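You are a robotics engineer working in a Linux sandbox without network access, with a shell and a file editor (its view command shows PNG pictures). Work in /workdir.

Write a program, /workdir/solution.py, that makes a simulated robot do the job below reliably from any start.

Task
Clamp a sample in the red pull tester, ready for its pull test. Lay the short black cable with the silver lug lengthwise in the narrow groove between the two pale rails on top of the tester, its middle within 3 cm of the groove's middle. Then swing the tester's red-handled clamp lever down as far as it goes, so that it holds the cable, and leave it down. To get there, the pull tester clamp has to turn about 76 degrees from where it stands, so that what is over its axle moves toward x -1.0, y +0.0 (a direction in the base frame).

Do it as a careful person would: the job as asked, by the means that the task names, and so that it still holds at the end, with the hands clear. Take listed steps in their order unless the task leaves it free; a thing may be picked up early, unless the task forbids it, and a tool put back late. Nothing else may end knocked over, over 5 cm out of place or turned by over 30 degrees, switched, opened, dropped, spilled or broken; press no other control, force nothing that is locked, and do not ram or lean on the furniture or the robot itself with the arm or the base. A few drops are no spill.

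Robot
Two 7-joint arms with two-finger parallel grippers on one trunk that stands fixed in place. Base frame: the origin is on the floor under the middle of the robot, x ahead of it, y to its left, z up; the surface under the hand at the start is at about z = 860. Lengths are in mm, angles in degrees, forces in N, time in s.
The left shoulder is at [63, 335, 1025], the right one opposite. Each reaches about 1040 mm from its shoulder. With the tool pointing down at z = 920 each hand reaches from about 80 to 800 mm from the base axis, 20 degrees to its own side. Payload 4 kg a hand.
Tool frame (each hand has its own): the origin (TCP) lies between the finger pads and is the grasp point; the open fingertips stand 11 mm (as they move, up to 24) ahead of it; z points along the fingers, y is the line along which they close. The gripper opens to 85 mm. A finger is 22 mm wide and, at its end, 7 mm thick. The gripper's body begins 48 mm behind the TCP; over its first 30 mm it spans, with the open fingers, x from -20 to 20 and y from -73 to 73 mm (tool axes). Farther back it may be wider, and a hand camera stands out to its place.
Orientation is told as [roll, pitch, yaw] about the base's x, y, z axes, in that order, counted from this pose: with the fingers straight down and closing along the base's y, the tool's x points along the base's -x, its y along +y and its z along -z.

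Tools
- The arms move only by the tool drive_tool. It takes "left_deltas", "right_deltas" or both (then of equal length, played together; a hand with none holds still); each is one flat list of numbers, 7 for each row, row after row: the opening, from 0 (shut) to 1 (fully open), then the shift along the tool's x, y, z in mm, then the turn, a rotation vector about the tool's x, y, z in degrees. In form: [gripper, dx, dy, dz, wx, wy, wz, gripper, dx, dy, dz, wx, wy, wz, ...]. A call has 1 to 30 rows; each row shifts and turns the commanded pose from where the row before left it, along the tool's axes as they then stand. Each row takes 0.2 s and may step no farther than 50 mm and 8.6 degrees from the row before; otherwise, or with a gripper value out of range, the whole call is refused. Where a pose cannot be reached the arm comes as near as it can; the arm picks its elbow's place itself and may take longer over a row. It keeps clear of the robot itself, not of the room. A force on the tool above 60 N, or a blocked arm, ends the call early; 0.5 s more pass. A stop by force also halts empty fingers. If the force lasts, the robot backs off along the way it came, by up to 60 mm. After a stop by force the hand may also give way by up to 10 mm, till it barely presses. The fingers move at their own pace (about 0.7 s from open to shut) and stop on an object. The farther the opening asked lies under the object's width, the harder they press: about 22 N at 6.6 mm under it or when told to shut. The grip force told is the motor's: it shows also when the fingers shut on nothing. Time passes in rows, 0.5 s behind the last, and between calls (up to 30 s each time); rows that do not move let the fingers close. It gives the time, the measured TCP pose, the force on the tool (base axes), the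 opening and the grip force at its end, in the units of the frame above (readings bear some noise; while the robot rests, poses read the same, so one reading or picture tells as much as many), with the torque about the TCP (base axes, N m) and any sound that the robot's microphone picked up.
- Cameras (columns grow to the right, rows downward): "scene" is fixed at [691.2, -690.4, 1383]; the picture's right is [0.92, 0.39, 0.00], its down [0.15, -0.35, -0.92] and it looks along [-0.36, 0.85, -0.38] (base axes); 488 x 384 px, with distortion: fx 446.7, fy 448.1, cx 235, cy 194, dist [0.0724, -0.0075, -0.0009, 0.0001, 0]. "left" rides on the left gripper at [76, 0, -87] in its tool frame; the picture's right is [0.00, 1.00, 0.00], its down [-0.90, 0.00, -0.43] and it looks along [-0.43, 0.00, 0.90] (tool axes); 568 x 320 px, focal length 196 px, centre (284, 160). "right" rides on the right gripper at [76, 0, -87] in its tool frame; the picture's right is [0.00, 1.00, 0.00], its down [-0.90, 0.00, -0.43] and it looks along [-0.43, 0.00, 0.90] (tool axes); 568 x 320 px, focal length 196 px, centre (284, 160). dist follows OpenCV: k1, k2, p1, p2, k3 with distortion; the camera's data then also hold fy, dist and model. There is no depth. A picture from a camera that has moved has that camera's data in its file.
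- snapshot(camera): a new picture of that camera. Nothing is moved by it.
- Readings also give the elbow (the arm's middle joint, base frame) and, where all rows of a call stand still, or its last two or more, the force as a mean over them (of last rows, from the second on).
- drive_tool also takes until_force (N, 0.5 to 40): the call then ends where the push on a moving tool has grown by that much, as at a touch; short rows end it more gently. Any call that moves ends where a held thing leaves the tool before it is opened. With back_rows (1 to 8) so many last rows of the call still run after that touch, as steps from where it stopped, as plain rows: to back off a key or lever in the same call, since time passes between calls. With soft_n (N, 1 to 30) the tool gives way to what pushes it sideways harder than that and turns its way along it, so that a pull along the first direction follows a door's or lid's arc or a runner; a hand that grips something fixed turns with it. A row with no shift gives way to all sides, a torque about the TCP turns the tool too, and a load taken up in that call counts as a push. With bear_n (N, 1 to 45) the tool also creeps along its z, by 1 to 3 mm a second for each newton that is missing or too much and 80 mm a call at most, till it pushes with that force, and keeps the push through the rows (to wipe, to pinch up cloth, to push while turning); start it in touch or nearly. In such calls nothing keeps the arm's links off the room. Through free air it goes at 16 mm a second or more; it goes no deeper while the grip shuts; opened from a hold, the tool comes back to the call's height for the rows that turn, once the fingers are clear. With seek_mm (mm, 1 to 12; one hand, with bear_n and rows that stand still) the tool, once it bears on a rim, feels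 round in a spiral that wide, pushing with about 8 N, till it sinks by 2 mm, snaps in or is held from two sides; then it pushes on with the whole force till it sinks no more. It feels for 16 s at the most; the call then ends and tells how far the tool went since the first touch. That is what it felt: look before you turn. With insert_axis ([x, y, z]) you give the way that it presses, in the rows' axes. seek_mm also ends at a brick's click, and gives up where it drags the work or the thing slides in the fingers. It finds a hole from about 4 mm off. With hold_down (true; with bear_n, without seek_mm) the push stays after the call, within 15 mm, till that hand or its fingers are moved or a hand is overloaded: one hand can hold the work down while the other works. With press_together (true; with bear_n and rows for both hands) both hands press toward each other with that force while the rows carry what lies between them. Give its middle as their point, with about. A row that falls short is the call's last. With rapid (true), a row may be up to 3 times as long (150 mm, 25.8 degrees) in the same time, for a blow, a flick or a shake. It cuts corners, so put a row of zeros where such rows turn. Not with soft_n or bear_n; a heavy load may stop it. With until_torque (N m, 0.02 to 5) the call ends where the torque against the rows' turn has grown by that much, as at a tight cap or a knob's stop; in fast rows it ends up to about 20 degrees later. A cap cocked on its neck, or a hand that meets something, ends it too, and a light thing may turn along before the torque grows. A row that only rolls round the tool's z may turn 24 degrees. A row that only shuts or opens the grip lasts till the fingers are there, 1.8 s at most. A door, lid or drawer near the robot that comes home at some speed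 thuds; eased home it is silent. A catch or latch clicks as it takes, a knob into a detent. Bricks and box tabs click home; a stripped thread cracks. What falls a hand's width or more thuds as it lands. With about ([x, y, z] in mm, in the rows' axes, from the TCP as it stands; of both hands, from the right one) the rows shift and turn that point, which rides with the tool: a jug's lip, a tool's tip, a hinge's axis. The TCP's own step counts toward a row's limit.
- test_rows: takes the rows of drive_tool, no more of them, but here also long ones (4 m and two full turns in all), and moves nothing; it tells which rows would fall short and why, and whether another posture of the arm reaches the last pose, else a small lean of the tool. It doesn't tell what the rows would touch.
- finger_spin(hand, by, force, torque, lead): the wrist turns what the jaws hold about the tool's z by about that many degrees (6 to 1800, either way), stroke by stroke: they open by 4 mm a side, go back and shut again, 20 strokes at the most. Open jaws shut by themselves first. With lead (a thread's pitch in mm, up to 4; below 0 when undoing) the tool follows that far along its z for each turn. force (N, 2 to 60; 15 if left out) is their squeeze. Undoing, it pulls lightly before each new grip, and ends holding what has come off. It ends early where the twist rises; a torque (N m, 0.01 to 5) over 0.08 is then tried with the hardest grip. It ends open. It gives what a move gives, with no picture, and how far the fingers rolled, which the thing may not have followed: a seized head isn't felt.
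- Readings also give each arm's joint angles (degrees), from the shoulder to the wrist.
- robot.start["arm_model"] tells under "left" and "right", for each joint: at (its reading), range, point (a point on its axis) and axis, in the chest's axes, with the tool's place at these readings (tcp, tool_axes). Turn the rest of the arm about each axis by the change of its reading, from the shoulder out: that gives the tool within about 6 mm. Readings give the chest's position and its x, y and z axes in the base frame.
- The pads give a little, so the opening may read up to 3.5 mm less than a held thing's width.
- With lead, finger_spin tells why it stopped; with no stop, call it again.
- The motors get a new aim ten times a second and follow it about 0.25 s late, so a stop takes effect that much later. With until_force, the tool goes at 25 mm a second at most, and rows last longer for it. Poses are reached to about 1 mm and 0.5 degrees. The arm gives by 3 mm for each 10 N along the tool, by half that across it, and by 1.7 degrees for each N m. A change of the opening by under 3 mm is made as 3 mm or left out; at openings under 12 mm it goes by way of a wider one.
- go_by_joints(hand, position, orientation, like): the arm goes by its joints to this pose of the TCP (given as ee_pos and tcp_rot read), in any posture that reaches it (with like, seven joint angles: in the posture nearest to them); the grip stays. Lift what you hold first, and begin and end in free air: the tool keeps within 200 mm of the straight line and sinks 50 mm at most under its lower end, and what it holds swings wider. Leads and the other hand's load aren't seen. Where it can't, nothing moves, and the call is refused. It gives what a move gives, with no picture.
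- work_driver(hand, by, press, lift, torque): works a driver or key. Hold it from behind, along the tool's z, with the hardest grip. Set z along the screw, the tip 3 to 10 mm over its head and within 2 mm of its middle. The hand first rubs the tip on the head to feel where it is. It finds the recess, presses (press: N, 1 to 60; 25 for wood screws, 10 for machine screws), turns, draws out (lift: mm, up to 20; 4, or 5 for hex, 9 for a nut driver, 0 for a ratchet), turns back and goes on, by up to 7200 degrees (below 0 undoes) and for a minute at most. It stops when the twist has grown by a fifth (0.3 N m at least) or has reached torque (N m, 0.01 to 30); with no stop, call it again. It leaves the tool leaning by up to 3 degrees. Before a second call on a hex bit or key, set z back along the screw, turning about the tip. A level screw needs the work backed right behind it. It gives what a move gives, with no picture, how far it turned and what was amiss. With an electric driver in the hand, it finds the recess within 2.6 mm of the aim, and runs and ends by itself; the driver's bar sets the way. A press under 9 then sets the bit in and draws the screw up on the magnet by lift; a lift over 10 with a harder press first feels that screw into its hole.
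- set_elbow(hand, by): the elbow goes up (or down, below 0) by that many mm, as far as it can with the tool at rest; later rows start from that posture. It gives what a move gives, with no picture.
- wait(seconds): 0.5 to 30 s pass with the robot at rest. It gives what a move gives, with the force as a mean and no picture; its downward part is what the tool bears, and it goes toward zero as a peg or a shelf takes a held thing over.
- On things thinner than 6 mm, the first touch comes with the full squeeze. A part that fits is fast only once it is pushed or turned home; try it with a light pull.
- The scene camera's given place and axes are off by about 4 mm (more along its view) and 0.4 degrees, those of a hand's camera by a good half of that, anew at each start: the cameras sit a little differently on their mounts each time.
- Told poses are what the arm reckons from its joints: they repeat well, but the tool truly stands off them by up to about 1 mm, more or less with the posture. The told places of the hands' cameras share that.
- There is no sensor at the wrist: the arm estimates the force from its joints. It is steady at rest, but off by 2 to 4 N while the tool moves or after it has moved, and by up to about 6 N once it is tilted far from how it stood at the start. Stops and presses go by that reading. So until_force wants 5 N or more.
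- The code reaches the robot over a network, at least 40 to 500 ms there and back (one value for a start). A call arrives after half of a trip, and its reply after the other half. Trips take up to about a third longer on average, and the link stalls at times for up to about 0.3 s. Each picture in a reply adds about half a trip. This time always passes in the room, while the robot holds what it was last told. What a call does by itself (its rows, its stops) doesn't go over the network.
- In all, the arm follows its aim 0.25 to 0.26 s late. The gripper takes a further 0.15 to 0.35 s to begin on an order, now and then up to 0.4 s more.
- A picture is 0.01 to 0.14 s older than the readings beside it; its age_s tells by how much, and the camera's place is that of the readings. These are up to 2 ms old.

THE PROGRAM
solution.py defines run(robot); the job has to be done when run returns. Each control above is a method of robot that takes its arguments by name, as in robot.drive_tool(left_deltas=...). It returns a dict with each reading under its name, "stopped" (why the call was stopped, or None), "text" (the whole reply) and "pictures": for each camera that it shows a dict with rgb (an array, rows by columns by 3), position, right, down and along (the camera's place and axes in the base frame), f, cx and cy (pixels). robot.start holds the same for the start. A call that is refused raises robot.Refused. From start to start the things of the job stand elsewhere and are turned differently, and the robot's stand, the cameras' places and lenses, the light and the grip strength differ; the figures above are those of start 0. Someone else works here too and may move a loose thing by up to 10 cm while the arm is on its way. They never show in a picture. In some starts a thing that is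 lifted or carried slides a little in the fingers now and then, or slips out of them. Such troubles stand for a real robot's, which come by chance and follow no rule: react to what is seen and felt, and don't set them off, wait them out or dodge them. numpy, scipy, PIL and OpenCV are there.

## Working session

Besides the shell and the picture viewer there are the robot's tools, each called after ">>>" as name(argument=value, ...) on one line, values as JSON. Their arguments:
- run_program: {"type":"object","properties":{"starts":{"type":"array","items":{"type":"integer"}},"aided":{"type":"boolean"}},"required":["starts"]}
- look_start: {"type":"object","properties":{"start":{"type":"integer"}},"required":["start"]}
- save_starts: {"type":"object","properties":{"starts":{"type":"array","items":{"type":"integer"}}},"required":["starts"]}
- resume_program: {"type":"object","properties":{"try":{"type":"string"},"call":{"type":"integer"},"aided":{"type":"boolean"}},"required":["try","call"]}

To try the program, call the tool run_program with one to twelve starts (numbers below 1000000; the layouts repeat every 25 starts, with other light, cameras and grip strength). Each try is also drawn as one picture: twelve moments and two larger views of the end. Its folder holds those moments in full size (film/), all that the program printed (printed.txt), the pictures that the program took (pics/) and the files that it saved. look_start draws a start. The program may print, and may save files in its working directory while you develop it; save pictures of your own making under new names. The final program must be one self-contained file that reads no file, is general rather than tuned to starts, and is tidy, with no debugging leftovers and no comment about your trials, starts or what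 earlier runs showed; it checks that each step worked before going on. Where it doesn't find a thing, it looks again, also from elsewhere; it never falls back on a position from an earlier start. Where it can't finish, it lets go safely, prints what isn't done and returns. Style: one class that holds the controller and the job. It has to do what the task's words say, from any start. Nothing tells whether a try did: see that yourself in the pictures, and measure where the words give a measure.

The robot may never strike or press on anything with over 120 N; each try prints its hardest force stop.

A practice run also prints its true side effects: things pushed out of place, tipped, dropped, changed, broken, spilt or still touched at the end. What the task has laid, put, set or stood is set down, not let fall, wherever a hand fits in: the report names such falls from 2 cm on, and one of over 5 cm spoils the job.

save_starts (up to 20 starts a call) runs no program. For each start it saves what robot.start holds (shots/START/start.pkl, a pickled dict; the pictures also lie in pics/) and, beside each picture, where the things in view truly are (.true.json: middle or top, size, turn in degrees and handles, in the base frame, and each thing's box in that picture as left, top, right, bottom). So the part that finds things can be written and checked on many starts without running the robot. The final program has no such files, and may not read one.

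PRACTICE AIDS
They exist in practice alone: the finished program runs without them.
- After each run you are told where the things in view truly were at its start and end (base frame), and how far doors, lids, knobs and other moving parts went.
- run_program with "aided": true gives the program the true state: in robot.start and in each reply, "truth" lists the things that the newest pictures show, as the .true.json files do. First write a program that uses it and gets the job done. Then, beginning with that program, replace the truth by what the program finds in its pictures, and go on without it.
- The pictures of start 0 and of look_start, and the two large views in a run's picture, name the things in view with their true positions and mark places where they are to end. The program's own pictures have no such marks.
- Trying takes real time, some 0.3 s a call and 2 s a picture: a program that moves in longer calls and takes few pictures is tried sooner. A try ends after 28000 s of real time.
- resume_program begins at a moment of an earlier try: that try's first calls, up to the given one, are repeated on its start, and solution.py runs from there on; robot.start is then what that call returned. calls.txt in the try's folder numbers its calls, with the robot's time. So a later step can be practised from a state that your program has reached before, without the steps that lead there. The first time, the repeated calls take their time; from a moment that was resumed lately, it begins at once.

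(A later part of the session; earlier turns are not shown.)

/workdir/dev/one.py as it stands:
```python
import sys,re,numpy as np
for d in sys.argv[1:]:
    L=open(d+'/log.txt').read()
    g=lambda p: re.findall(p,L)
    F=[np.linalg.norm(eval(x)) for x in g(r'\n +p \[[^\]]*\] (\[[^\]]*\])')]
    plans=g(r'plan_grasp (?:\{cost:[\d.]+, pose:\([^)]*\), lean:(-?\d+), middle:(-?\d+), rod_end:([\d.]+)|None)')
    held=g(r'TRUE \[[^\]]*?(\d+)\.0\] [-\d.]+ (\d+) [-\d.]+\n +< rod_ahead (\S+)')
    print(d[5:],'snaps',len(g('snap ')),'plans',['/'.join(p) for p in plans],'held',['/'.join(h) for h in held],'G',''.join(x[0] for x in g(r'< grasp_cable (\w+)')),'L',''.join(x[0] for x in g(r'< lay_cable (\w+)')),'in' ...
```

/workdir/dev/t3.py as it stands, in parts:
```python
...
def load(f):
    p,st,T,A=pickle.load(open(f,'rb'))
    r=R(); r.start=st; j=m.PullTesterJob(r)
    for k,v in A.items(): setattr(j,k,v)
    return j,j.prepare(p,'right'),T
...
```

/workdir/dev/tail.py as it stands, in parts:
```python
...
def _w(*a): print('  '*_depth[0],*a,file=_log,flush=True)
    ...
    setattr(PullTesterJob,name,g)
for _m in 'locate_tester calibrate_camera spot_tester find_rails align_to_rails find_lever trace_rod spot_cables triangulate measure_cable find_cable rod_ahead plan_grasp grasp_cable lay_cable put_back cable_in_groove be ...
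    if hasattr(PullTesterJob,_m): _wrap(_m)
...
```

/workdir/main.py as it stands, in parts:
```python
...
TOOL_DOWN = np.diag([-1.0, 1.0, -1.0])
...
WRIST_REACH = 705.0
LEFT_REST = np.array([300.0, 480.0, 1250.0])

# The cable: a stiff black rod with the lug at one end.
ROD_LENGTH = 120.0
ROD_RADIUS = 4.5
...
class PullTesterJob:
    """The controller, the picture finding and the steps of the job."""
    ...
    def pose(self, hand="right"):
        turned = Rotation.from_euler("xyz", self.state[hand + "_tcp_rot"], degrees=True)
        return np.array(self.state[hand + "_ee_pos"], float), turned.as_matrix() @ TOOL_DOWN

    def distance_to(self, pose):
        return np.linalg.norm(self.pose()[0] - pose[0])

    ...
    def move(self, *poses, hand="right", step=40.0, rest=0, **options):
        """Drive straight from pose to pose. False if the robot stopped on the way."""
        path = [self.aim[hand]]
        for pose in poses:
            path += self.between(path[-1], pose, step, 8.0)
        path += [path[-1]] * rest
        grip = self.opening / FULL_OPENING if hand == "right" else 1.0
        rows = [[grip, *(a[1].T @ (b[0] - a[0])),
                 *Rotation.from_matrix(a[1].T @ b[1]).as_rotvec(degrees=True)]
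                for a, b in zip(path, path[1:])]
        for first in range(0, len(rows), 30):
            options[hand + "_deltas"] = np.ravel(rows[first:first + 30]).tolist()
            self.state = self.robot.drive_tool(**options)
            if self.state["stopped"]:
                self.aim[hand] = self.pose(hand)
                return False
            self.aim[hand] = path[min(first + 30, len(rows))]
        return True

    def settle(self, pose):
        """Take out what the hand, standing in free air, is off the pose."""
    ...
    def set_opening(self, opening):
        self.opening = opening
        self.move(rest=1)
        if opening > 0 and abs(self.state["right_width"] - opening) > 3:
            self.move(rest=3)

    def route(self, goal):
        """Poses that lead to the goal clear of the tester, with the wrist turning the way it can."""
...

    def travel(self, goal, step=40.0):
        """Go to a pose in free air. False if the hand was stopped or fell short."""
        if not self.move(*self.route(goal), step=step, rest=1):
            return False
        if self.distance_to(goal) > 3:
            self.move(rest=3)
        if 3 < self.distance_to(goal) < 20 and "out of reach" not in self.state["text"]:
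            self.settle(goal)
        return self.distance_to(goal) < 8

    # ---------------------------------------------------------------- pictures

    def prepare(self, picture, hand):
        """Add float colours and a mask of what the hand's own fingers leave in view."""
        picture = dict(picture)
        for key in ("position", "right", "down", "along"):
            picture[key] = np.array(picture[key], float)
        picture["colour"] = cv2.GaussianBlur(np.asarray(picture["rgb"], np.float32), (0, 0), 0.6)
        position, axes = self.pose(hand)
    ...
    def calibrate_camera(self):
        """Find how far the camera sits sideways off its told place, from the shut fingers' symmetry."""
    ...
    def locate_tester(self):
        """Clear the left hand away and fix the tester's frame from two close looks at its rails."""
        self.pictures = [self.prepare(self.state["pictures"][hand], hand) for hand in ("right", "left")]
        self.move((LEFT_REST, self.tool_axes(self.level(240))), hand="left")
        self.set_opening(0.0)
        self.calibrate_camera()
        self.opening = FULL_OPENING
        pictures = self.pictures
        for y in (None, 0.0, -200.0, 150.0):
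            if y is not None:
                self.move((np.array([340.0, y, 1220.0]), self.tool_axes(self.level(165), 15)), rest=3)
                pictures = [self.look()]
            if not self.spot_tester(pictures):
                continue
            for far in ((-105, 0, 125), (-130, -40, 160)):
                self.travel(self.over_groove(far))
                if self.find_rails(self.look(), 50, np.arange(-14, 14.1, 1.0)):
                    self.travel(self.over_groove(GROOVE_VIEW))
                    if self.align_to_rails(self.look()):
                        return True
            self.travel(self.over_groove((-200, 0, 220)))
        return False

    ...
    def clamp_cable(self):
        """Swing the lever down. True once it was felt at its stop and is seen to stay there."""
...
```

```bash
cd /workdir && python3 dev/one.py runs/017_*; sed -n '/< lay_cable/,$p' runs/017_start103/log.txt | sed -E 's/ +/ /g' | cut -c1-260; tail -22 runs/017_start103/calls.txt | cut -c1-200
```

```text
017_start100 snaps 11 plans ['0/10/45.50'] held [] G T L N in TT lev ['82.00', '-2.00'] F 20/35 mNone 0 drag 0 STOP [] [] [] True True
017_start101 snaps 11 plans ['0/10/45.50'] held [] G T L N in TT lev ['83.50', '-1.00'] F 11/20 mNone 0 drag 0 STOP [] [] [] True True
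017_start102 snaps 11 plans ['0/10/45.50'] held [] G T L N in TT lev ['78.00', '-2.00'] F 14/28 mNone 0 drag 0 STOP [] [] [] True True
017_start103 snaps 12 plans ['0/10/45.50'] held [] G T L N in T lev ['80.00', '80.00', '80.00', '80.00']  mNone 0 drag 0 STOP [] ['right hand out of reach, approached as far as the '] ['travel False', 'travel False', 'travel False', 'travel False', 'travel False', 'travel False', 'travel False', 'travel False'] True False
017_start104 snaps 11 plans ['0/10/45.50'] held [] G T L N in TT lev ['85.50', '1.00'] F 28/38 mNone 0 drag 0 STOP [] [] [] True True
017_start105 snaps 11 plans ['0/10/45.50'] held [] G T L N in TT lev ['79.00', '-3.00'] F 12/24 mNone 0 drag 0 STOP [] [] [] True True
017_start106 snaps 11 plans ['0/10/45.50'] held [] G T L N in TT lev ['80.00', '-1.00'] F 17/31 mNone 0 drag 0 STOP [] [] [] True True
017_start107 snaps 11 plans ['0/10/45.50'] held [] G T L N in TT lev ['84.00', '1.50'] F 11/19 mNone 0 drag 0 STOP [] [] [] True True
 < lay_cable None 
 snap 8 call 29 [578.5, -64.8, 1041.0] [19.6, 0.2, -90.2] J7 27.6
 < cable_in_groove True 
 !TXT right hand out of reach, approached as far as the arm can: row 3 (row 3: joint 1 at its end (1 is at the shoulder); short by 16.0 mm and 0.0 degrees)
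 < travel False 
 snap 9 call 32 [579.5, -66.3, 1124.3] [19.6, 0.2, -90.2] J7 28.9
 < find_lever (80.00, 0.00) 
 > push_lever t 45.5
 < travel False 
 < push_lever False 
 < travel False 
 snap 10 call 37 [579.8, -65.9, 1124.6] [19.5, 0.3, -90.4] J7 29.0
 < find_lever (80.00, 0.00) 
 > push_lever t 53.5
 < travel False 
 < push_lever False 
 < travel False 
 snap 11 call 42 [579.4, -65.8, 1124.5] [19.5, 0.1, -90.3] J7 29.2
 < find_lever (80.00, 0.00) 
 > push_lever t 61.2
 < travel False 
 < push_lever False 
 < travel False 
 snap 12 call 47 [579.1, -65.7, 1124.6] [19.5, 0.1, -90.2] J7 29.1
 < find_lever (80.00, 0.00) 
 < travel False 
 END True False
28 42.7 s drive_tool
29 42.8 s snapshot
30 44.3 s drive_tool
31 45.5 s drive_tool
32 45.7 s snapshot
33 47.9 s drive_tool
34 49.1 s drive_tool
35 52.3 s drive_tool
36 53.5 s drive_tool
37 53.6 s snapshot
38 55.9 s drive_tool
39 57.1 s drive_tool
40 60.0 s drive_tool
41 61.2 s drive_tool
42 61.4 s snapshot
43 63.6 s drive_tool
44 64.8 s drive_tool
45 67.7 s drive_tool
46 69.0 s drive_tool
47 69.1 s snapshot
48 72.5 s drive_tool
49 73.8 s drive_tool
```

```bash
cd /workdir && python3 - <<'EOF'
import pickle,glob,numpy as np
np.set_printoptions(precision=0,suppress=True,linewidth=200)
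for d in('runs/017_start103','runs/017_start100','runs/017_start104'):
  for f in sorted(glob.glob(d+'/s*.pkl')):
    p,st,T,A=pickle.load(open(f,'rb'))
    print(f[-16:],np.array(st['right_ee_pos']),np.array(st['right_tcp_rot']),np.array(st['right_joint angles']),np.array(st['right_elbow']))
for n in('09','10'):
    p,st,T,A=pickle.load(open(f'runs/017_start103/s{n}.pkl','rb')); print(st['stopped'],st['text'][:900]); print(st.keys())
s=pickle.load(open('shots/3/start.pkl','rb')); m=s['arm_model']['right']; print(m)
EOF
```

```text
start103/s01.pkl [ 315. -207. 1251.] [ 0. -0. -0.] [106.  -9.  66.  72.   9. 112. 143.] [  86. -388. 1441.]
start103/s02.pkl [ 494.  -51. 1064.] [ 20.   0. -95.] [ 87.  32.  77.  86. -26.  67.  74.] [  81. -104. 1379.]
start103/s03.pkl [ 582.  -66. 1040.] [ 20.  -0. -90.] [ 68.  37.  67.  78. -32.  66.  85.] [ 164.  -93. 1357.]
start103/s04.pkl [ 262. -320.  964.] [  0.  -0. -90.] [120.  17. 137. 132. -13.  61. 114.] [   9. -210. 1425.]
start103/s05.pkl [ 339. -319.  965.] [  0.  -0. -90.] [113.  -2. 113. 122.   2.  57.  89.] [  76. -330. 1446.]
start103/s06.pkl [ 304. -317.  916.] [  0.   0. -90.] [119.  -3. 118. 133.   3.  46.  87.] [  80. -335. 1445.]
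start103/s07.pkl [594. -72. 998.] [ 20.   0. -90.] [175. -41. 118.  82.  54.  69.  26.] [ 331. -338. 1347.]
start103/s08.pkl [ 578.  -65. 1041.] [ 20.   0. -90.] [175. -39. 114.  78.  52.  75.  28.] [ 318. -337. 1357.]
start103/s09.pkl [ 580.  -66. 1124.] [ 20.   0. -90.] [175. -44.  95.  65.  63.  95.  29.] [ 346. -341. 1333.]
start103/s10.pkl [ 580.  -66. 1125.] [ 20.   0. -90.] [175. -44.  96.  65.  62.  95.  29.] [ 345. -340. 1334.]
start103/s11.pkl [ 579.  -66. 1124.] [ 20.   0. -90.] [176. -43.  96.  65.  62.  95.  29.] [ 344. -340. 1335.]
start103/s12.pkl [ 579.  -66. 1125.] [ 20.   0. -90.] [175. -44.  96.  65.  63.  95.  29.] [ 346. -340. 1334.]
start100/s01.pkl [ 341. -159. 1232.] [0. 0. 0.] [ 30.   4.  -1.  68.   0. 108. 149.] [  88. -319. 1444.]
start100/s02.pkl [ 490.  -28. 1065.] [ 20.  -0. -85.] [45. 18.  4. 85. 12. 62. 50.] [ 156. -242. 1425.]
start100/s03.pkl [ 580.  -16. 1040.] [ 20.  -0. -90.] [41. 30.  7. 71.  9. 63. 52.] [ 223. -195. 1389.]
start100/s04.pkl [360. -98. 965.] [ -0.   0. -90.] [ 38.  15.   1. 105.  -0.  60.  53.] [ 148. -268. 1432.]
start100/s05.pkl [436. -97. 964.] [ -0.   0. -90.] [34. 22.  4. 94. -2. 64. 61.] [ 197. -243. 1413.]
start100/s06.pkl [ 399. -101.  917.] [  0.   0. -90.] [ 36.  22.   3. 105.  -2.  53.  58.] [ 190. -242. 1415.]
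start100/s07.pkl [593. -21. 998.] [ 20.  -0. -90.] [40. 32.  7. 74.  9. 57. 51.] [ 238. -189. 1379.]
start100/s08.pkl [ 579.  -15. 1040.] [ 20.   0. -90.] [40. 30.  6. 70. 10. 64. 51.] [ 225. -198. 1389.]
start100/s09.pkl [ 474.   25. 1140.] [ -0. -25.  -0.] [ 44.  20. -10.  70.  24.  76. 123.] [ 166. -233. 1420.]
start100/s10.pkl [ 475.   24. 1140.] [  0. -25.  -0.] [ 43.  20. -12.  70.  25.  76. 123.] [ 168. -236. 1421.]
start100/s11.pkl [ 579.  -16. 1040.] [ 20.   0. -90.] [41. 30.  6. 71. 10. 63. 51.] [ 223. -197. 1389.]
start104/s01.pkl [ 355. -125. 1198.] [ 0. -0.  0.] [ 33.   7.  -2.  71.   0. 102. 145.] [ 106. -307. 1442.]
start104/s02.pkl [ 554.  -24. 1065.] [ 20.   0. -90.] [45. 26. 11. 73.  7. 65. 52.] [ 194. -204. 1403.]
start104/s03.pkl [ 630.  -15. 1039.] [ 20.   0. -90.] [40. 36. 12. 60.  3. 67. 58.] [ 256. -174. 1363.]
start104/s04.pkl [ 300. -136.  964.] [  0.  -0. -90.] [ 43.   6.   4. 117.  -0.  57.  51.] [  95. -305. 1443.]
start104/s05.pkl [ 377. -136.  964.] [  0.   0. -90.] [ 40.  14.  10. 107.  -3.  60.  62.] [ 141. -270. 1433.]
start104/s06.pkl [ 340. -135.  917.] [ -0.  -0. -90.] [ 42.  14.   9. 117.  -3.  49.  58.] [ 142. -264. 1432.]
start104/s07.pkl [641. -19. 999.] [ 20.   0. -90.] [38. 38. 10. 64.  5. 61. 57.] [ 269. -173. 1355.]
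start104/s08.pkl [ 629.  -14. 1040.] [ 20.   0. -90.] [39. 36.  9. 60.  6. 67. 56.] [ 257. -179. 1364.]
start104/s09.pkl [ 524.   26. 1140.] [  0. -25.  -0.] [ 43.  24.  -6.  63.  22.  76. 129.] [ 190. -215. 1408.]
start104/s10.pkl [ 524.   27. 1139.] [  0. -25.  -0.] [ 44.  24.  -6.  64.  22.  75. 129.] [ 189. -214. 1408.]
start104/s11.pkl [ 630.  -14. 1039.] [ 20.   0. -90.] [40. 36. 12. 60.  4. 67. 57.] [ 256. -174. 1363.]
None clock: 45.5
left_ee_pos: [300.0, 479.9, 1250.3]
left_tcp_rot: [0.1, 0.0, 60.0]
left_wrist_force: [-1.4, 0.4, -0.4]
left_mean force: [-1.19, 0.19, -0.5]
left_torque: [-0.03, -0.34, 0.14]
left_width: 85.2
left_grip_force: 0.0
left_joint angles: [2.4, -2.6, 32.2, 70.9, 1.6, 111.4, 150.4]
left_elbow: [45.1, 337.0, 1445.0]
right_ee_pos: [579.5, -66.3, 1124.3]
right_tcp_rot: [19.6, 0.2, -90.2]
right_wrist_force: [0.6, -1.0, 1.3]
right_mean force: [0.62, -0.91, 1.36]
right_torque: [0.0, 0.37, 0.13]
right_width: 85.2
right_grip_force: 0.0
right_joint angles: [175.3, -43.7, 95.3, 64.9, 62.8, 95.1, 28.9]
right_elbow: [345.9, -341.1, 1332.9]
right joints allow a turn about the tool's z of: [200.0, -150.0]
chest position: [-0.0, 0.0, 1025.0]
chest axes: [[1.0, 0.0, 0.0], [0.0, 1.0, 0.0], [0.0, 0.0, 1.0]]
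dict_keys(['stopped', 'text', 'clock', 'left_ee_pos', 'left_tcp_rot', 'left_wrist_force', 'left_mean force', 'left_torque', 'left_width', 'left_grip_force', 'left_joint angles', 'left_elbow', 'right_ee_pos', 'right_tcp_rot', 'right_wrist_force', 'right_mean force', 'right_torque', 'right_width', 'right_grip_force', 'right_joint angles', 'right_elbow', "right joints allow a turn about the tool's z of", 'chest position', 'chest axes'])
None clock: 53.5
left_ee_pos: [299.9, 480.0, 1250.3]
left_tcp_rot: [0.1, 0.0, 60.0]
left_wrist_force: [-1.2, 0.6, -0.5]
left_mean force: [-1.31, 0.57, -0.34]
left_torque: [0.04, -0.34, 0.04]
left_width: 85.2
left_grip_force: 0.1
left_joint angles: [2.4, -2.6, 32.2, 70.9, 1.6, 111.4, 150.4]
left_elbow: [44.8, 337.0, 1445.0]
right_ee_pos: [579.8, -65.9, 1124.6]
right_tcp_rot: [19.5, 0.3, -90.4]
right_wrist_force: [1.1, -1.1, 0.9]
right_mean force: [1.16, -1.08, 0.9]
right_torque: [0.35, 0.37, 0.11]
right_width: 84.8
right_grip_force: 0.0
right_joint angles: [175.4, -43.5, 95.8, 64.6, 62.4, 95.0, 29.0]
right_elbow: [344.7, -340.1, 1333.8]
right joints allow a turn about the tool's z of: [200.0, -150.0]
chest position: [-0.0, 0.0, 1025.0]
chest axes: [[1.0, 0.0, 0.0], [0.0, 1.0, 0.0], [0.0, 0.0, 1.0]]
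dict_keys(['stopped', 'text', 'clock', 'left_ee_pos', 'left_tcp_rot', 'left_wrist_force', 'left_mean force', 'left_torque', 'left_width', 'left_grip_force', 'left_joint angles', 'left_elbow', 'right_ee_pos', 'right_tcp_rot', 'right_wrist_force', 'right_mean force', 'right_torque', 'right_width', 'right_grip_force', 'right_joint angles', 'right_elbow', "right joints allow a turn about the tool's z of", 'chest position', 'chest axes'])
{'at': [35.76, -0.63, 8.3, 73.09, 0.11, 107.5, 152.55], 'range': [[-175.0, 175.0], [-126.0, 126.0], [-175.0, 175.0], [2.0, 145.0], [-175.0, 175.0], [-117.0, 117.0], [-175.0, 175.0]], 'point': [[60.0, -330.0, -128.4], [63.1, -334.4, 0.0], [65.0, -340.9, 210.4], [60.2, -336.6, 420.7], [233.6, -239.4, 483.5], [323.2, -192.7, 515.4], [323.2, -192.5, 348.0]], 'axis': [[0.0, 0.0, 1.0], [-0.5844, 0.8115, 0.0], [0.0089, 0.0064, -0.9999], [-0.4611, 0.8873, 0.0016], [-0.8463, -0.4393, -0.3012], [-0.4606, 0.8876, -0.0003], [-0.0006, 0.0, 1.0]], 'slides': [False, False, False, False, False, False, False], 'tcp': [323.3, -192.5, 205.9], 'tool_axes': [[-1.0, 0.0005, -0.0006], [0.0005, 1.0, 0.0], [0.0006, 0.0, -1.0]]}
```

```bash
cd /workdir && python3 - <<'EOF'
import pickle,glob,numpy as np
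np.set_printoptions(precision=0,suppress=True,linewidth=220)
print('starts',[tuple(np.int32(pickle.load(open(f'shots/{s}/start.pkl','rb'))['right_joint angles'][:3]).tolist()) for s in range(40)])
print('left',[tuple(np.int32(pickle.load(open(f'shots/{s}/start.pkl','rb'))['left_joint angles'][:3]).tolist()) for s in range(40)])
print(np.array([pickle.load(open(f'shots/{s}/start.pkl','rb'))['right_ee_pos'] for s in range(40)]).T)
for d in sorted(glob.glob('runs/01[1-7]_*')):
    J=np.array([pickle.load(open(f,'rb'))[1]['right_joint angles'] for f in sorted(glob.glob(d+'/s*.pkl'))])
    print(d[5:],'J1',J[0,0].round(),J[:,0].min().round(),J[:,0].max().round(),'J2min',J[:,1].min().round(),'J3',J[:,2].min().round(),J[:,2].max().round())
EOF
```

```text
starts [(30, 2, -1), (30, 3, -1), (31, 4, -1), (35, 0, 8), (31, 0, 2), (32, 9, -4), (29, 5, -3), (32, 9, -4), (30, 7, -4), (29, 3, -1), (31, 0, 2), (32, 8, -3), (34, 0, 5), (28, 2, 0), (32, 8, -3), (32, 6, -2), (32, 0, 4), (31, 0, 1), (31, 4, -1), (94, -10, 55), (32, 1, 2), (28, 0, 0), (36, 11, 0), (29, 0, 1), (40, 14, 0), (27, 2, -2), (41, -1, 13), (32, 10, -5), (31, 0, 3), (29, 2, -1), (31, 4, -1), (28, -2, 1), (32, 8, -3), (31, 9, -4), (30, 4, -2), (33, 0, 4), (31, 9, -6), (30, 3, -1), (28, 0, 0), (32, 5, 0)]
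left [(28, 6, -6), (26, 5, -7), (29, 7, -7), (33, 9, -3), (31, 3, 0), (27, 6, -6), (37, 8, 1), (0, 4, -14), (27, 2, -3), (27, 5, -6), (28, 4, -4), (32, 2, 1), (35, 10, -2), (25, 10, -13), (30, 4, -2), (29, 8, -7), (35, 10, -2), (32, 4, 0), (32, 2, 1), (34, 8, -1), (29, 1, 0), (28, 3, -3), (33, 1, 3), (28, 7, -8), (35, -3, 8), (28, 0, 0), (31, 10, -6), (29, 3, 0), (40, 15, 0), (28, 6, -6), (31, 6, -1), (25, 8, -12), (31, 5, 0), (24, 2, -6), (24, -1, -2), (31, 3, 0), (-2, 3, -16), (35, 9, -1), (31, 11, -8), (55, -2, 26)]
[[ 341.  344.  348.  323.  330.  360.  350.  358.  352.  342.  330.  358.  327.  334.  358.  354.  330.  333.  345.  302.  334.  331.  362.  327.  371.  335.  326.  360.  330.  338.  347.  319.  359.  357.  345.  329.
   358.  342.  332.  350.]
 [-159. -152. -143. -192. -182. -110. -138. -115. -130. -156. -182. -115. -186. -174. -116. -126. -181. -175. -149. -225. -174. -180. -102. -186.  -61. -170. -188. -109. -182. -166. -147. -199. -113. -116. -150. -182.
  -113. -155. -176. -138.]
 [1198. 1198. 1198. 1231. 1198. 1198. 1198. 1229. 1232. 1198. 1198. 1198. 1198. 1235. 1198. 1198. 1197. 1198. 1198. 1258. 1222. 1198. 1230. 1220. 1198. 1226. 1198. 1234. 1198. 1198. 1198. 1198. 1198. 1236. 1198. 1198.
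  1224. 1198. 1198. 1198.]]
011_start10 J1 31.0 20.0 74.0 J2min -0.0 J3 -7.0 56.0
011_start19 J1 95.0 44.0 95.0 J2min -10.0 J3 48.0 73.0
012_start52 J1 30.0 30.0 46.0 J2min 5.0 J3 -9.0 9.0
012_start53 J1 -55.0 -55.0 12.0 J2min -7.0 J3 -100.0 -28.0
012_start54 J1 30.0 30.0 44.0 J2min 6.0 J3 -9.0 9.0
012_start56 J1 31.0 31.0 43.0 J2min 5.0 J3 -9.0 9.0
012_start57 J1 33.0 33.0 51.0 J2min 7.0 J3 -4.0 17.0
012_start58 J1 33.0 33.0 64.0 J2min 6.0 J3 -8.0 9.0
012_start59 J1 30.0 30.0 53.0 J2min 5.0 J3 -13.0 6.0
012_start61 J1 32.0 32.0 53.0 J2min 5.0 J3 -9.0 9.0
012_start62 J1 30.0 19.0 45.0 J2min -7.0 J3 -16.0 15.0
012_start64 J1 30.0 30.0 50.0 J2min 4.0 J3 -8.0 9.0
013_start65 J1 30.0 30.0 49.0 J2min 2.0 J3 -13.0 7.0
013_start66 J1 31.0 27.0 50.0 J2min -0.0 J3 -5.0 18.0
013_start67 J1 31.0 -6.0 50.0 J2min 3.0 J3 -12.0 16.0
013_start68 J1 28.0 28.0 46.0 J2min 2.0 J3 -10.0 30.0
013_start70 J1 30.0 -3.0 56.0 J2min 2.0 J3 -18.0 36.0
013_start71 J1 27.0 27.0 46.0 J2min -2.0 J3 -18.0 37.0
014_start66 J1 31.0 -9.0 48.0 J2min -0.0 J3 -19.0 16.0
014_start67 J1 31.0 -0.0 50.0 J2min 3.0 J3 -5.0 19.0
015_start66 J1 31.0 -38.0 49.0 J2min -0.0 J3 -56.0 18.0
015_start67 J1 31.0 30.0 50.0 J2min 3.0 J3 -11.0 45.0
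015_start72 J1 31.0 30.0 52.0 J2min 4.0 J3 -9.0 16.0
015_start73 J1 30.0 25.0 70.0 J2min -2.0 J3 -20.0 50.0
015_start74 J1 33.0 33.0 64.0 J2min 8.0 J3 -2.0 10.0
016_start66 J1 31.0 27.0 52.0 J2min -0.0 J3 -5.0 49.0
016_start72 J1 31.0 31.0 52.0 J2min 4.0 J3 -13.0 42.0
016_start74 J1 33.0 33.0 71.0 J2min 8.0 J3 -2.0 85.0
017_start100 J1 30.0 30.0 45.0 J2min 4.0 J3 -12.0 7.0
017_start101 J1 30.0 22.0 39.0 J2min 3.0 J3 -9.0 11.0
017_start102 J1 33.0 33.0 50.0 J2min 8.0 J3 -6.0 13.0
017_start103 J1 106.0 68.0 176.0 J2min -44.0 J3 66.0 137.0
017_start104 J1 33.0 33.0 45.0 J2min 6.0 J3 -6.0 12.0
017_start105 J1 36.0 36.0 54.0 J2min 10.0 J3 -4.0 16.0
017_start106 J1 30.0 30.0 43.0 J2min 1.0 J3 -9.0 9.0
017_start107 J1 37.0 37.0 51.0 J2min 11.0 J3 -2.0 16.0
```

>>> save_starts(starts=[103,128,153,178])

```text
shots/103: start.pkl, pics/000_scene.true.json, pics/000_right.true.json, pics/000_left.true.json
shots/128: start.pkl, pics/000_scene.true.json, pics/000_right.true.json, pics/000_left.true.json
shots/153: start.pkl, pics/000_scene.true.json, pics/000_right.true.json, pics/000_left.true.json
shots/178: start.pkl, pics/000_scene.true.json, pics/000_right.true.json, pics/000_left.true.json
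```

```bash
cd /workdir && python3 - <<'EOF'
s=open('main.py').read()
s=s.replace('''LEFT_REST = np.array([300.0, 480.0, 1250.0])
''','''LEFT_REST = np.array([300.0, 480.0, 1250.0])
RIGHT_HOME = np.array([360.0, -130.0, 1230.0])
HOME_POSTURE = [33.0, 8.0, -3.0, 66.0, 0.0, 106.0, 146.0]
''')
old='''            if self.state["stopped"]:
                self.aim[hand] = self.pose(hand)
'''
new='''            if self.state["stopped"] or "out of reach" in self.state["text"]:
                self.aim[hand] = self.pose(hand)
'''
assert old in s
s=s.replace(old,new)
s=s.replace('False if the robot stopped on the way."""','False if the robot stopped or fell short."""')
old=s[s.index('    def travel(self, goal, step=40.0):'):s.index('    # ---------------------------------------------------------------- pictures')]
new='''    def go_home(self):
        """Take the arm by its joints, well away from the tester, into a posture far from its limits."""
        home = (RIGHT_HOME, TOOL_DOWN)
        if self.origin is not None:
            self.move(*self.route(home), rest=1)
        if self.distance_to(home) < 150:
            try:
                self.state = self.robot.go_by_joints(hand="right", position=RIGHT_HOME.tolist(),
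                                                     orientation=[0.0, 0.0, 0.0], like=HOME_POSTURE)
            except self.robot.Refused:
                return
            self.aim["right"] = self.pose() if self.state["stopped"] else home

    def travel(self, goal, step=40.0):
        """Go to a pose in free air. False if the hand was stopped or fell short."""
        if not self.holding and abs(self.state["right_joint angles"][0] - HOME_POSTURE[0]) > 65:
            self.go_home()
        if not self.move(*self.route(goal), step=step, rest=1):
            return False
        if self.distance_to(goal) > 3 and self.move(rest=3) and 3 < self.distance_to(goal) < 30:
            self.settle(goal)
        return self.distance_to(goal) < 8

'''
s=s.replace(old,new)
old='''        self.set_opening(0.0)
        self.calibrate_camera()
'''
new='''        self.go_home()
        self.set_opening(0.0)
        self.calibrate_camera()
'''
assert old in s
s=s.replace(old,new)
open('main.py','w').write(s)
EOF
sed -i 's/ cable_in_groove between_rails/ go_home cable_in_groove between_rails/' dev/tail.py
(cat main.py dev/tail.py; cat <<'EOF'
def _job(self):
    self.origin=np.array([599.6,-60.5,940.]); self.cable_laid=True
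    _w('J',self.state['right_joint angles'])
    self.go_home(); _w('J',self.state['right_joint angles'],self.state['right_ee_pos'],self.state['text'][:300])
    self.lever_down=self.clamp_cable()
PullTesterJob.do_job=_job
EOF
) > solution.py; grep -h -o '!TXT.\{0,110\}' runs/*/log.txt | cut -c1-70 | sort | uniq -c | sort -rn | head
```

```text
      9 !TXT right hand out of reach, approached as far as the arm can: row 1 
      4 !TXT right hand out of reach, approached as far as the arm can: row 27
      1 !TXT right hand out of reach, approached as far as the arm can: row 3 
      1 !TXT right hand out of reach, approached as far as the arm can: row 26
      1 !TXT right hand out of reach, approached as far as the arm can: row 2 
```

>>> resume_program(try="runs/017_start103", call=29)

```text
start 103: the program ran to its end; ended at 93 s after 29 calls; force stops 0; side effects: none; picture: runs/019_start103/film.png
truly, at the start (base frame, mm): crimped cable tail middle [302.0, -305.0, 865.0], turned 90.0 degrees; pull tester groove top [600.0, -60.0, 940.0], turned -90.0 degrees; pull tester clamp middle [634.0, -10.0, 1037.0], turned to 80.0 degrees (shut 0.0, open 80.0); bag of cable ties middle [431.0, 99.0, 866.0]; pull tester zero button middle [524.0, -110.0, 912.0], slid to -0.0 (shut 0.0, open 4.0); pull tester wheel middle [608.0, -256.0, 990.0], turned to 0.0 degrees (shut 0.0, open 360.0); hot air dial middle [490.0, 325.0, 891.0], turned to 0.0 degrees (shut 0.0, open 120.0); length of yellow wire middle [398.0, 352.0, 862.0]; stripped cable tail middle [415.0, -380.0, 868.0], turned -90.0 degrees; sleeved cable tail middle [379.0, 366.0, 865.0], turned -94.0 degrees; stripped cable tail middle [440.0, -380.0, 868.0], turned -90.0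 degrees; stripped tail tray middle [440.0, -380.0, 872.0], turned -180.0 degrees; stripped cable tail middle [465.0, -380.0, 868.0], turned -90.0 degrees
truly, at the end (base frame, mm): crimped cable tail middle [603.0, -60.0, 945.0], turned 90.0 degrees; pull tester groove top [600.0, -60.0, 940.0], turned -90.0 degrees; pull tester clamp middle [567.0, -10.0, 957.0], turned to -0.0 degrees (shut 0.0, open 80.0); pull tester zero button middle [524.0, -110.0, 912.0], slid to -0.0 (shut 0.0, open 4.0); pull tester wheel middle [608.0, -256.0, 990.0], turned to 0.0 degrees (shut 0.0, open 360.0); bag of cable ties middle [431.0, 99.0, 866.0]; sleeved cable tail middle [379.0, 366.0, 865.0], turned -94.0 degrees; stripped cable tail middle [440.0, -380.0, 868.0], turned -90.0 degrees; stripped cable tail middle [415.0, -380.0, 868.0], turned -90.0 degrees; stripped cable tail middle [465.0, -380.0, 868.0], turned -90.0 degrees; length of yellow wire middle [398.0, 352.0, 862.0]; stripped tail tray middle [440.0, -380.0, 872.0], turned -180.0 degrees; drill feed lever middle [536.0, 827.0, 1300.0], turned to -0.0 degrees (shut 0.0, open 80.0); wiring bench first drawer middle [481.0, -50.0, 735.0], slid to 0.0 (shut 0.0, open 360.0); hot air dial middle [490.0, 325.0, 891.0], turned to 0.0 degrees (shut 0.0, open 120.0)
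truly, parts that move: pull tester clamp turns from 0 (shut) to 80 (open) degrees: 80 at the start, -0 to 80 on the way, -0 at the end; pull tester zero button slides from 0 (shut) to 4 (open) mm: -0 at the start, -0 to -0 on the way, -0 at the end; pull tester wheel turns from 0 (shut) to 360 (open) degrees: 0 at the start, 0 to 0 on the way, 0 at the end; hot air dial turns from 0 (shut) to 120 (open) degrees: 0 at the start, 0 to 0 on the way, 0 at the end; drill feed lever turns from 0 (shut) to 80 (open) degrees: -0 at the start, -0 to -0 on the way, -0 at the end; wiring bench first drawer slides from 0 (shut) to 360 (open) mm: 0 at the start, 0 to 0 on the way, 0 at the end; crimp press guard slides from 0 (shut) to 80 (open) mm: 80 at the start, 80 to 80 on the way, 80 at the end; crimp press crimp button slides from 0 (shut) to 4 (open) mm: -0 at the start, -0 to -0 on the way, -0 at the end
Done: the cable lies in the groove and the clamp lever is down.
```

```bash
cd /workdir && cut -c1-200 runs/019_start103/log.txt | grep -v '^ *p ' | head -30; tail -32 runs/019_start103/calls.txt | head -12
```

```text
 J [175.2, -38.6, 114.0, 78.3, 52.2, 75.0, 27.6]
 < go_home None 
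 J [31.7, 8.4, -2.5, 63.5, 0.7, 107.9, 146.1] [360.2, -130.2, 1229.5] clock: 52.9
left_ee_pos: [299.9, 479.7, 1250.3]
left_tcp_rot: [0.1, 0.0, 60.0]
left_wrist_force: [-0.7, 0.9, 0.9]
left_torque: [-0.01, -0.12, 0.11]
left_width: 85.2
left_grip_force: 0.0
left_joint angles: [2.4, -2.6, 32.2, 70.9, 1.6, 111.4, 150.4]
left_elbow: [45.1, 337.0, 1444.9]
right_ee_pos: [360
 snap 1 call 4 [474.5, -25.2, 1139.6] [0.0, -24.7, 0.0] J7 128.5
 < find_lever (83.50, 1.00) 
 > push_lever t 54.8
   < settle None [660.2, -9.1, 1125.9] F[0.5, -1.6, 0.4] w0.0
 < push_lever True 
 snap 2 call 28 [474.5, -25.7, 1139.8] [0.2, -24.9, 0.2] J7 128.8
 < find_lever (0.00, 1.00) 
 END True True
27 41.0 s drive_tool
28 42.7 s drive_tool
29 42.8 s snapshot
30 46.2 s drive_tool
31 52.9 s go_by_joints
32 54.8 s drive_tool
33 54.9 s snapshot
34 57.9 s drive_tool
35 59.7 s drive_tool
36 60.7 s drive_tool
37 61.8 s drive_tool
38 63.5 s drive_tool
```

```bash
cd /workdir && cp main.py dev/main_v7.py; awk 'length>100{print FILENAME":"FNR": "length": "$0}' main.py; python3 - <<'EOF'
import re,ast
s=open('/workdir/main.py').read()
for n in re.findall(r'^([A-Z_]+) =',s,re.M):
    if len(re.findall(r'\b'+n+r'\b',s))<2: print('unused const',n)
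for n in re.findall(r'def (\w+)',s):
    if len(re.findall(r'\b'+n+r'\b',s))<2: print('unused def',n)
for n in set(re.findall(r'self\.(\w+) =',s)):
    if len(re.findall(r'self\.'+n+r'\b',s))<3: print('attr',n)
EOF
python3 -m pyflakes main.py 2>&1 | head -3
```

```text
main.py:181: 103:         over = np.all((local > TESTER_BODY[:, 0, :2] - 1.5) & (local < TESTER_BODY[:, 1, :2] + 1.5), 2)
main.py:195: 103:         """The camera's side, counted from the way that the arm points: near the last joint's angle."""
main.py:250: 102:             self.move((self.aim["right"][0] + pose[0] - position, fix @ self.aim["right"][1]), rest=1)
main.py:268: 101:         """Poses that lead to the goal clear of the tester, with the wrist turning the way it can."""
main.py:300: 104:         """Take the arm by its joints, well away from the tester, into a posture far from its limits."""
main.py:351: 102:                          picture["cy"] - 0.5 + picture["f"] * (offset @ picture["down"]) / depth], -1)
main.py:372: 103:         """Low for black and dark grey, high for what is bright or coloured, even for red in shadow."""
main.py:374: 106:         return np.log(high + 1.5 * (high - low) + 25) + 1.5 * np.clip(self.redness(colour) - 0.12, 0, 0.4)
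main.py:394: 104:         """Find how far the camera sits sideways off its told place, from the shut fingers' symmetry."""
main.py:447: 101:         """Move the tester's frame onto the pair of rails in the picture. False if it isn't there."""
main.py:466: 104:         """Put the frame's y exactly on the line midway between the rails. False if they aren't seen."""
main.py:492: 102:             pixels = self.project(picture, self.to_base(LEVER_AXLE) + offset * side + np.vstack(ends))
main.py:506: 105:         best = max(itertools.product(best[0] + np.arange(-2, 2.1, 0.5), best[1] + np.arange(-4, 4.1, 1)),
main.py:516: 102:         runs = [run for length in lengths for run in ((first, first + length), (last - length, last))]
main.py:567: 103:         shine = 0.1 * np.abs(depth).clip(0, 1) + 0.3 * np.minimum(darkest - black, 0.6) - tint[on_line]
main.py:575: 108:                 "metal": max(metal), "lug": abs(metal[1] - metal[0]), "step": min(-step[first], step[last]),
main.py:593: 101:             for i, j in np.argwhere((match > 0.16) & (match == cv2.dilate(match, np.ones((31, 9))))):
main.py:594: 101:                 guesses.append((match[i, j], middle + places[i] * along + places[j] * across, along))
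main.py:676: 102:                 if rod is None or abs(np.linalg.norm(np.diff(rod["ends"], axis=0)) - ROD_LENGTH) > 25:
main.py:710: 104:                 if rod["score"] > 0.3 and sum(np.linalg.norm(place - old) < 30 for old in rejected) < 2:
main.py:751: 104:         self.pictures = [self.prepare(self.state["pictures"][hand], hand) for hand in ("right", "left")]
main.py:760: 102:                 self.move((np.array([340.0, y, 1220.0]), self.tool_axes(self.level(165), 15)), rest=3)
main.py:774: 101:         """The hand at a place in the tester's frame, across the groove and leaning off the lever."""
main.py:786: 102:         fingers = np.vstack([self.wedge_points(part, 4) for part in self.finger_parts(GRASP_OPENING)])
main.py:799: 112:             tray_room = np.maximum(tray.query(points[:, :2])[0], points[:, 2] - BENCH_Z - TRAY_HEIGHT + 4).min()
main.py:804: 120:             cost = (abs(lean) + 0.3 * abs(offset + 5) + 5 * (sign < 0) + 8 * (sign * offset > 12) + 5 * max(9 - room, 0)
main.py:960: 102:         """Whether both ends of the measured cable lie between the rails, near the groove's middle."""
main.py:1000: 105:         """Push the handle round its arc with the shut fingers. True if it was felt to reach its stop."""
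main.py:1021: 102:             way = self.push_pose(angle - np.degrees(stride / PUSH_RADIUS), lean, offset)[0] - position
main.py:1034: 103:             self.travel((self.to_base(place), self.tool_axes(-self.axes[:, 0], lean, self.axes[:, 0])))
unused def __init__
python3.13: No module named pyflakes
```

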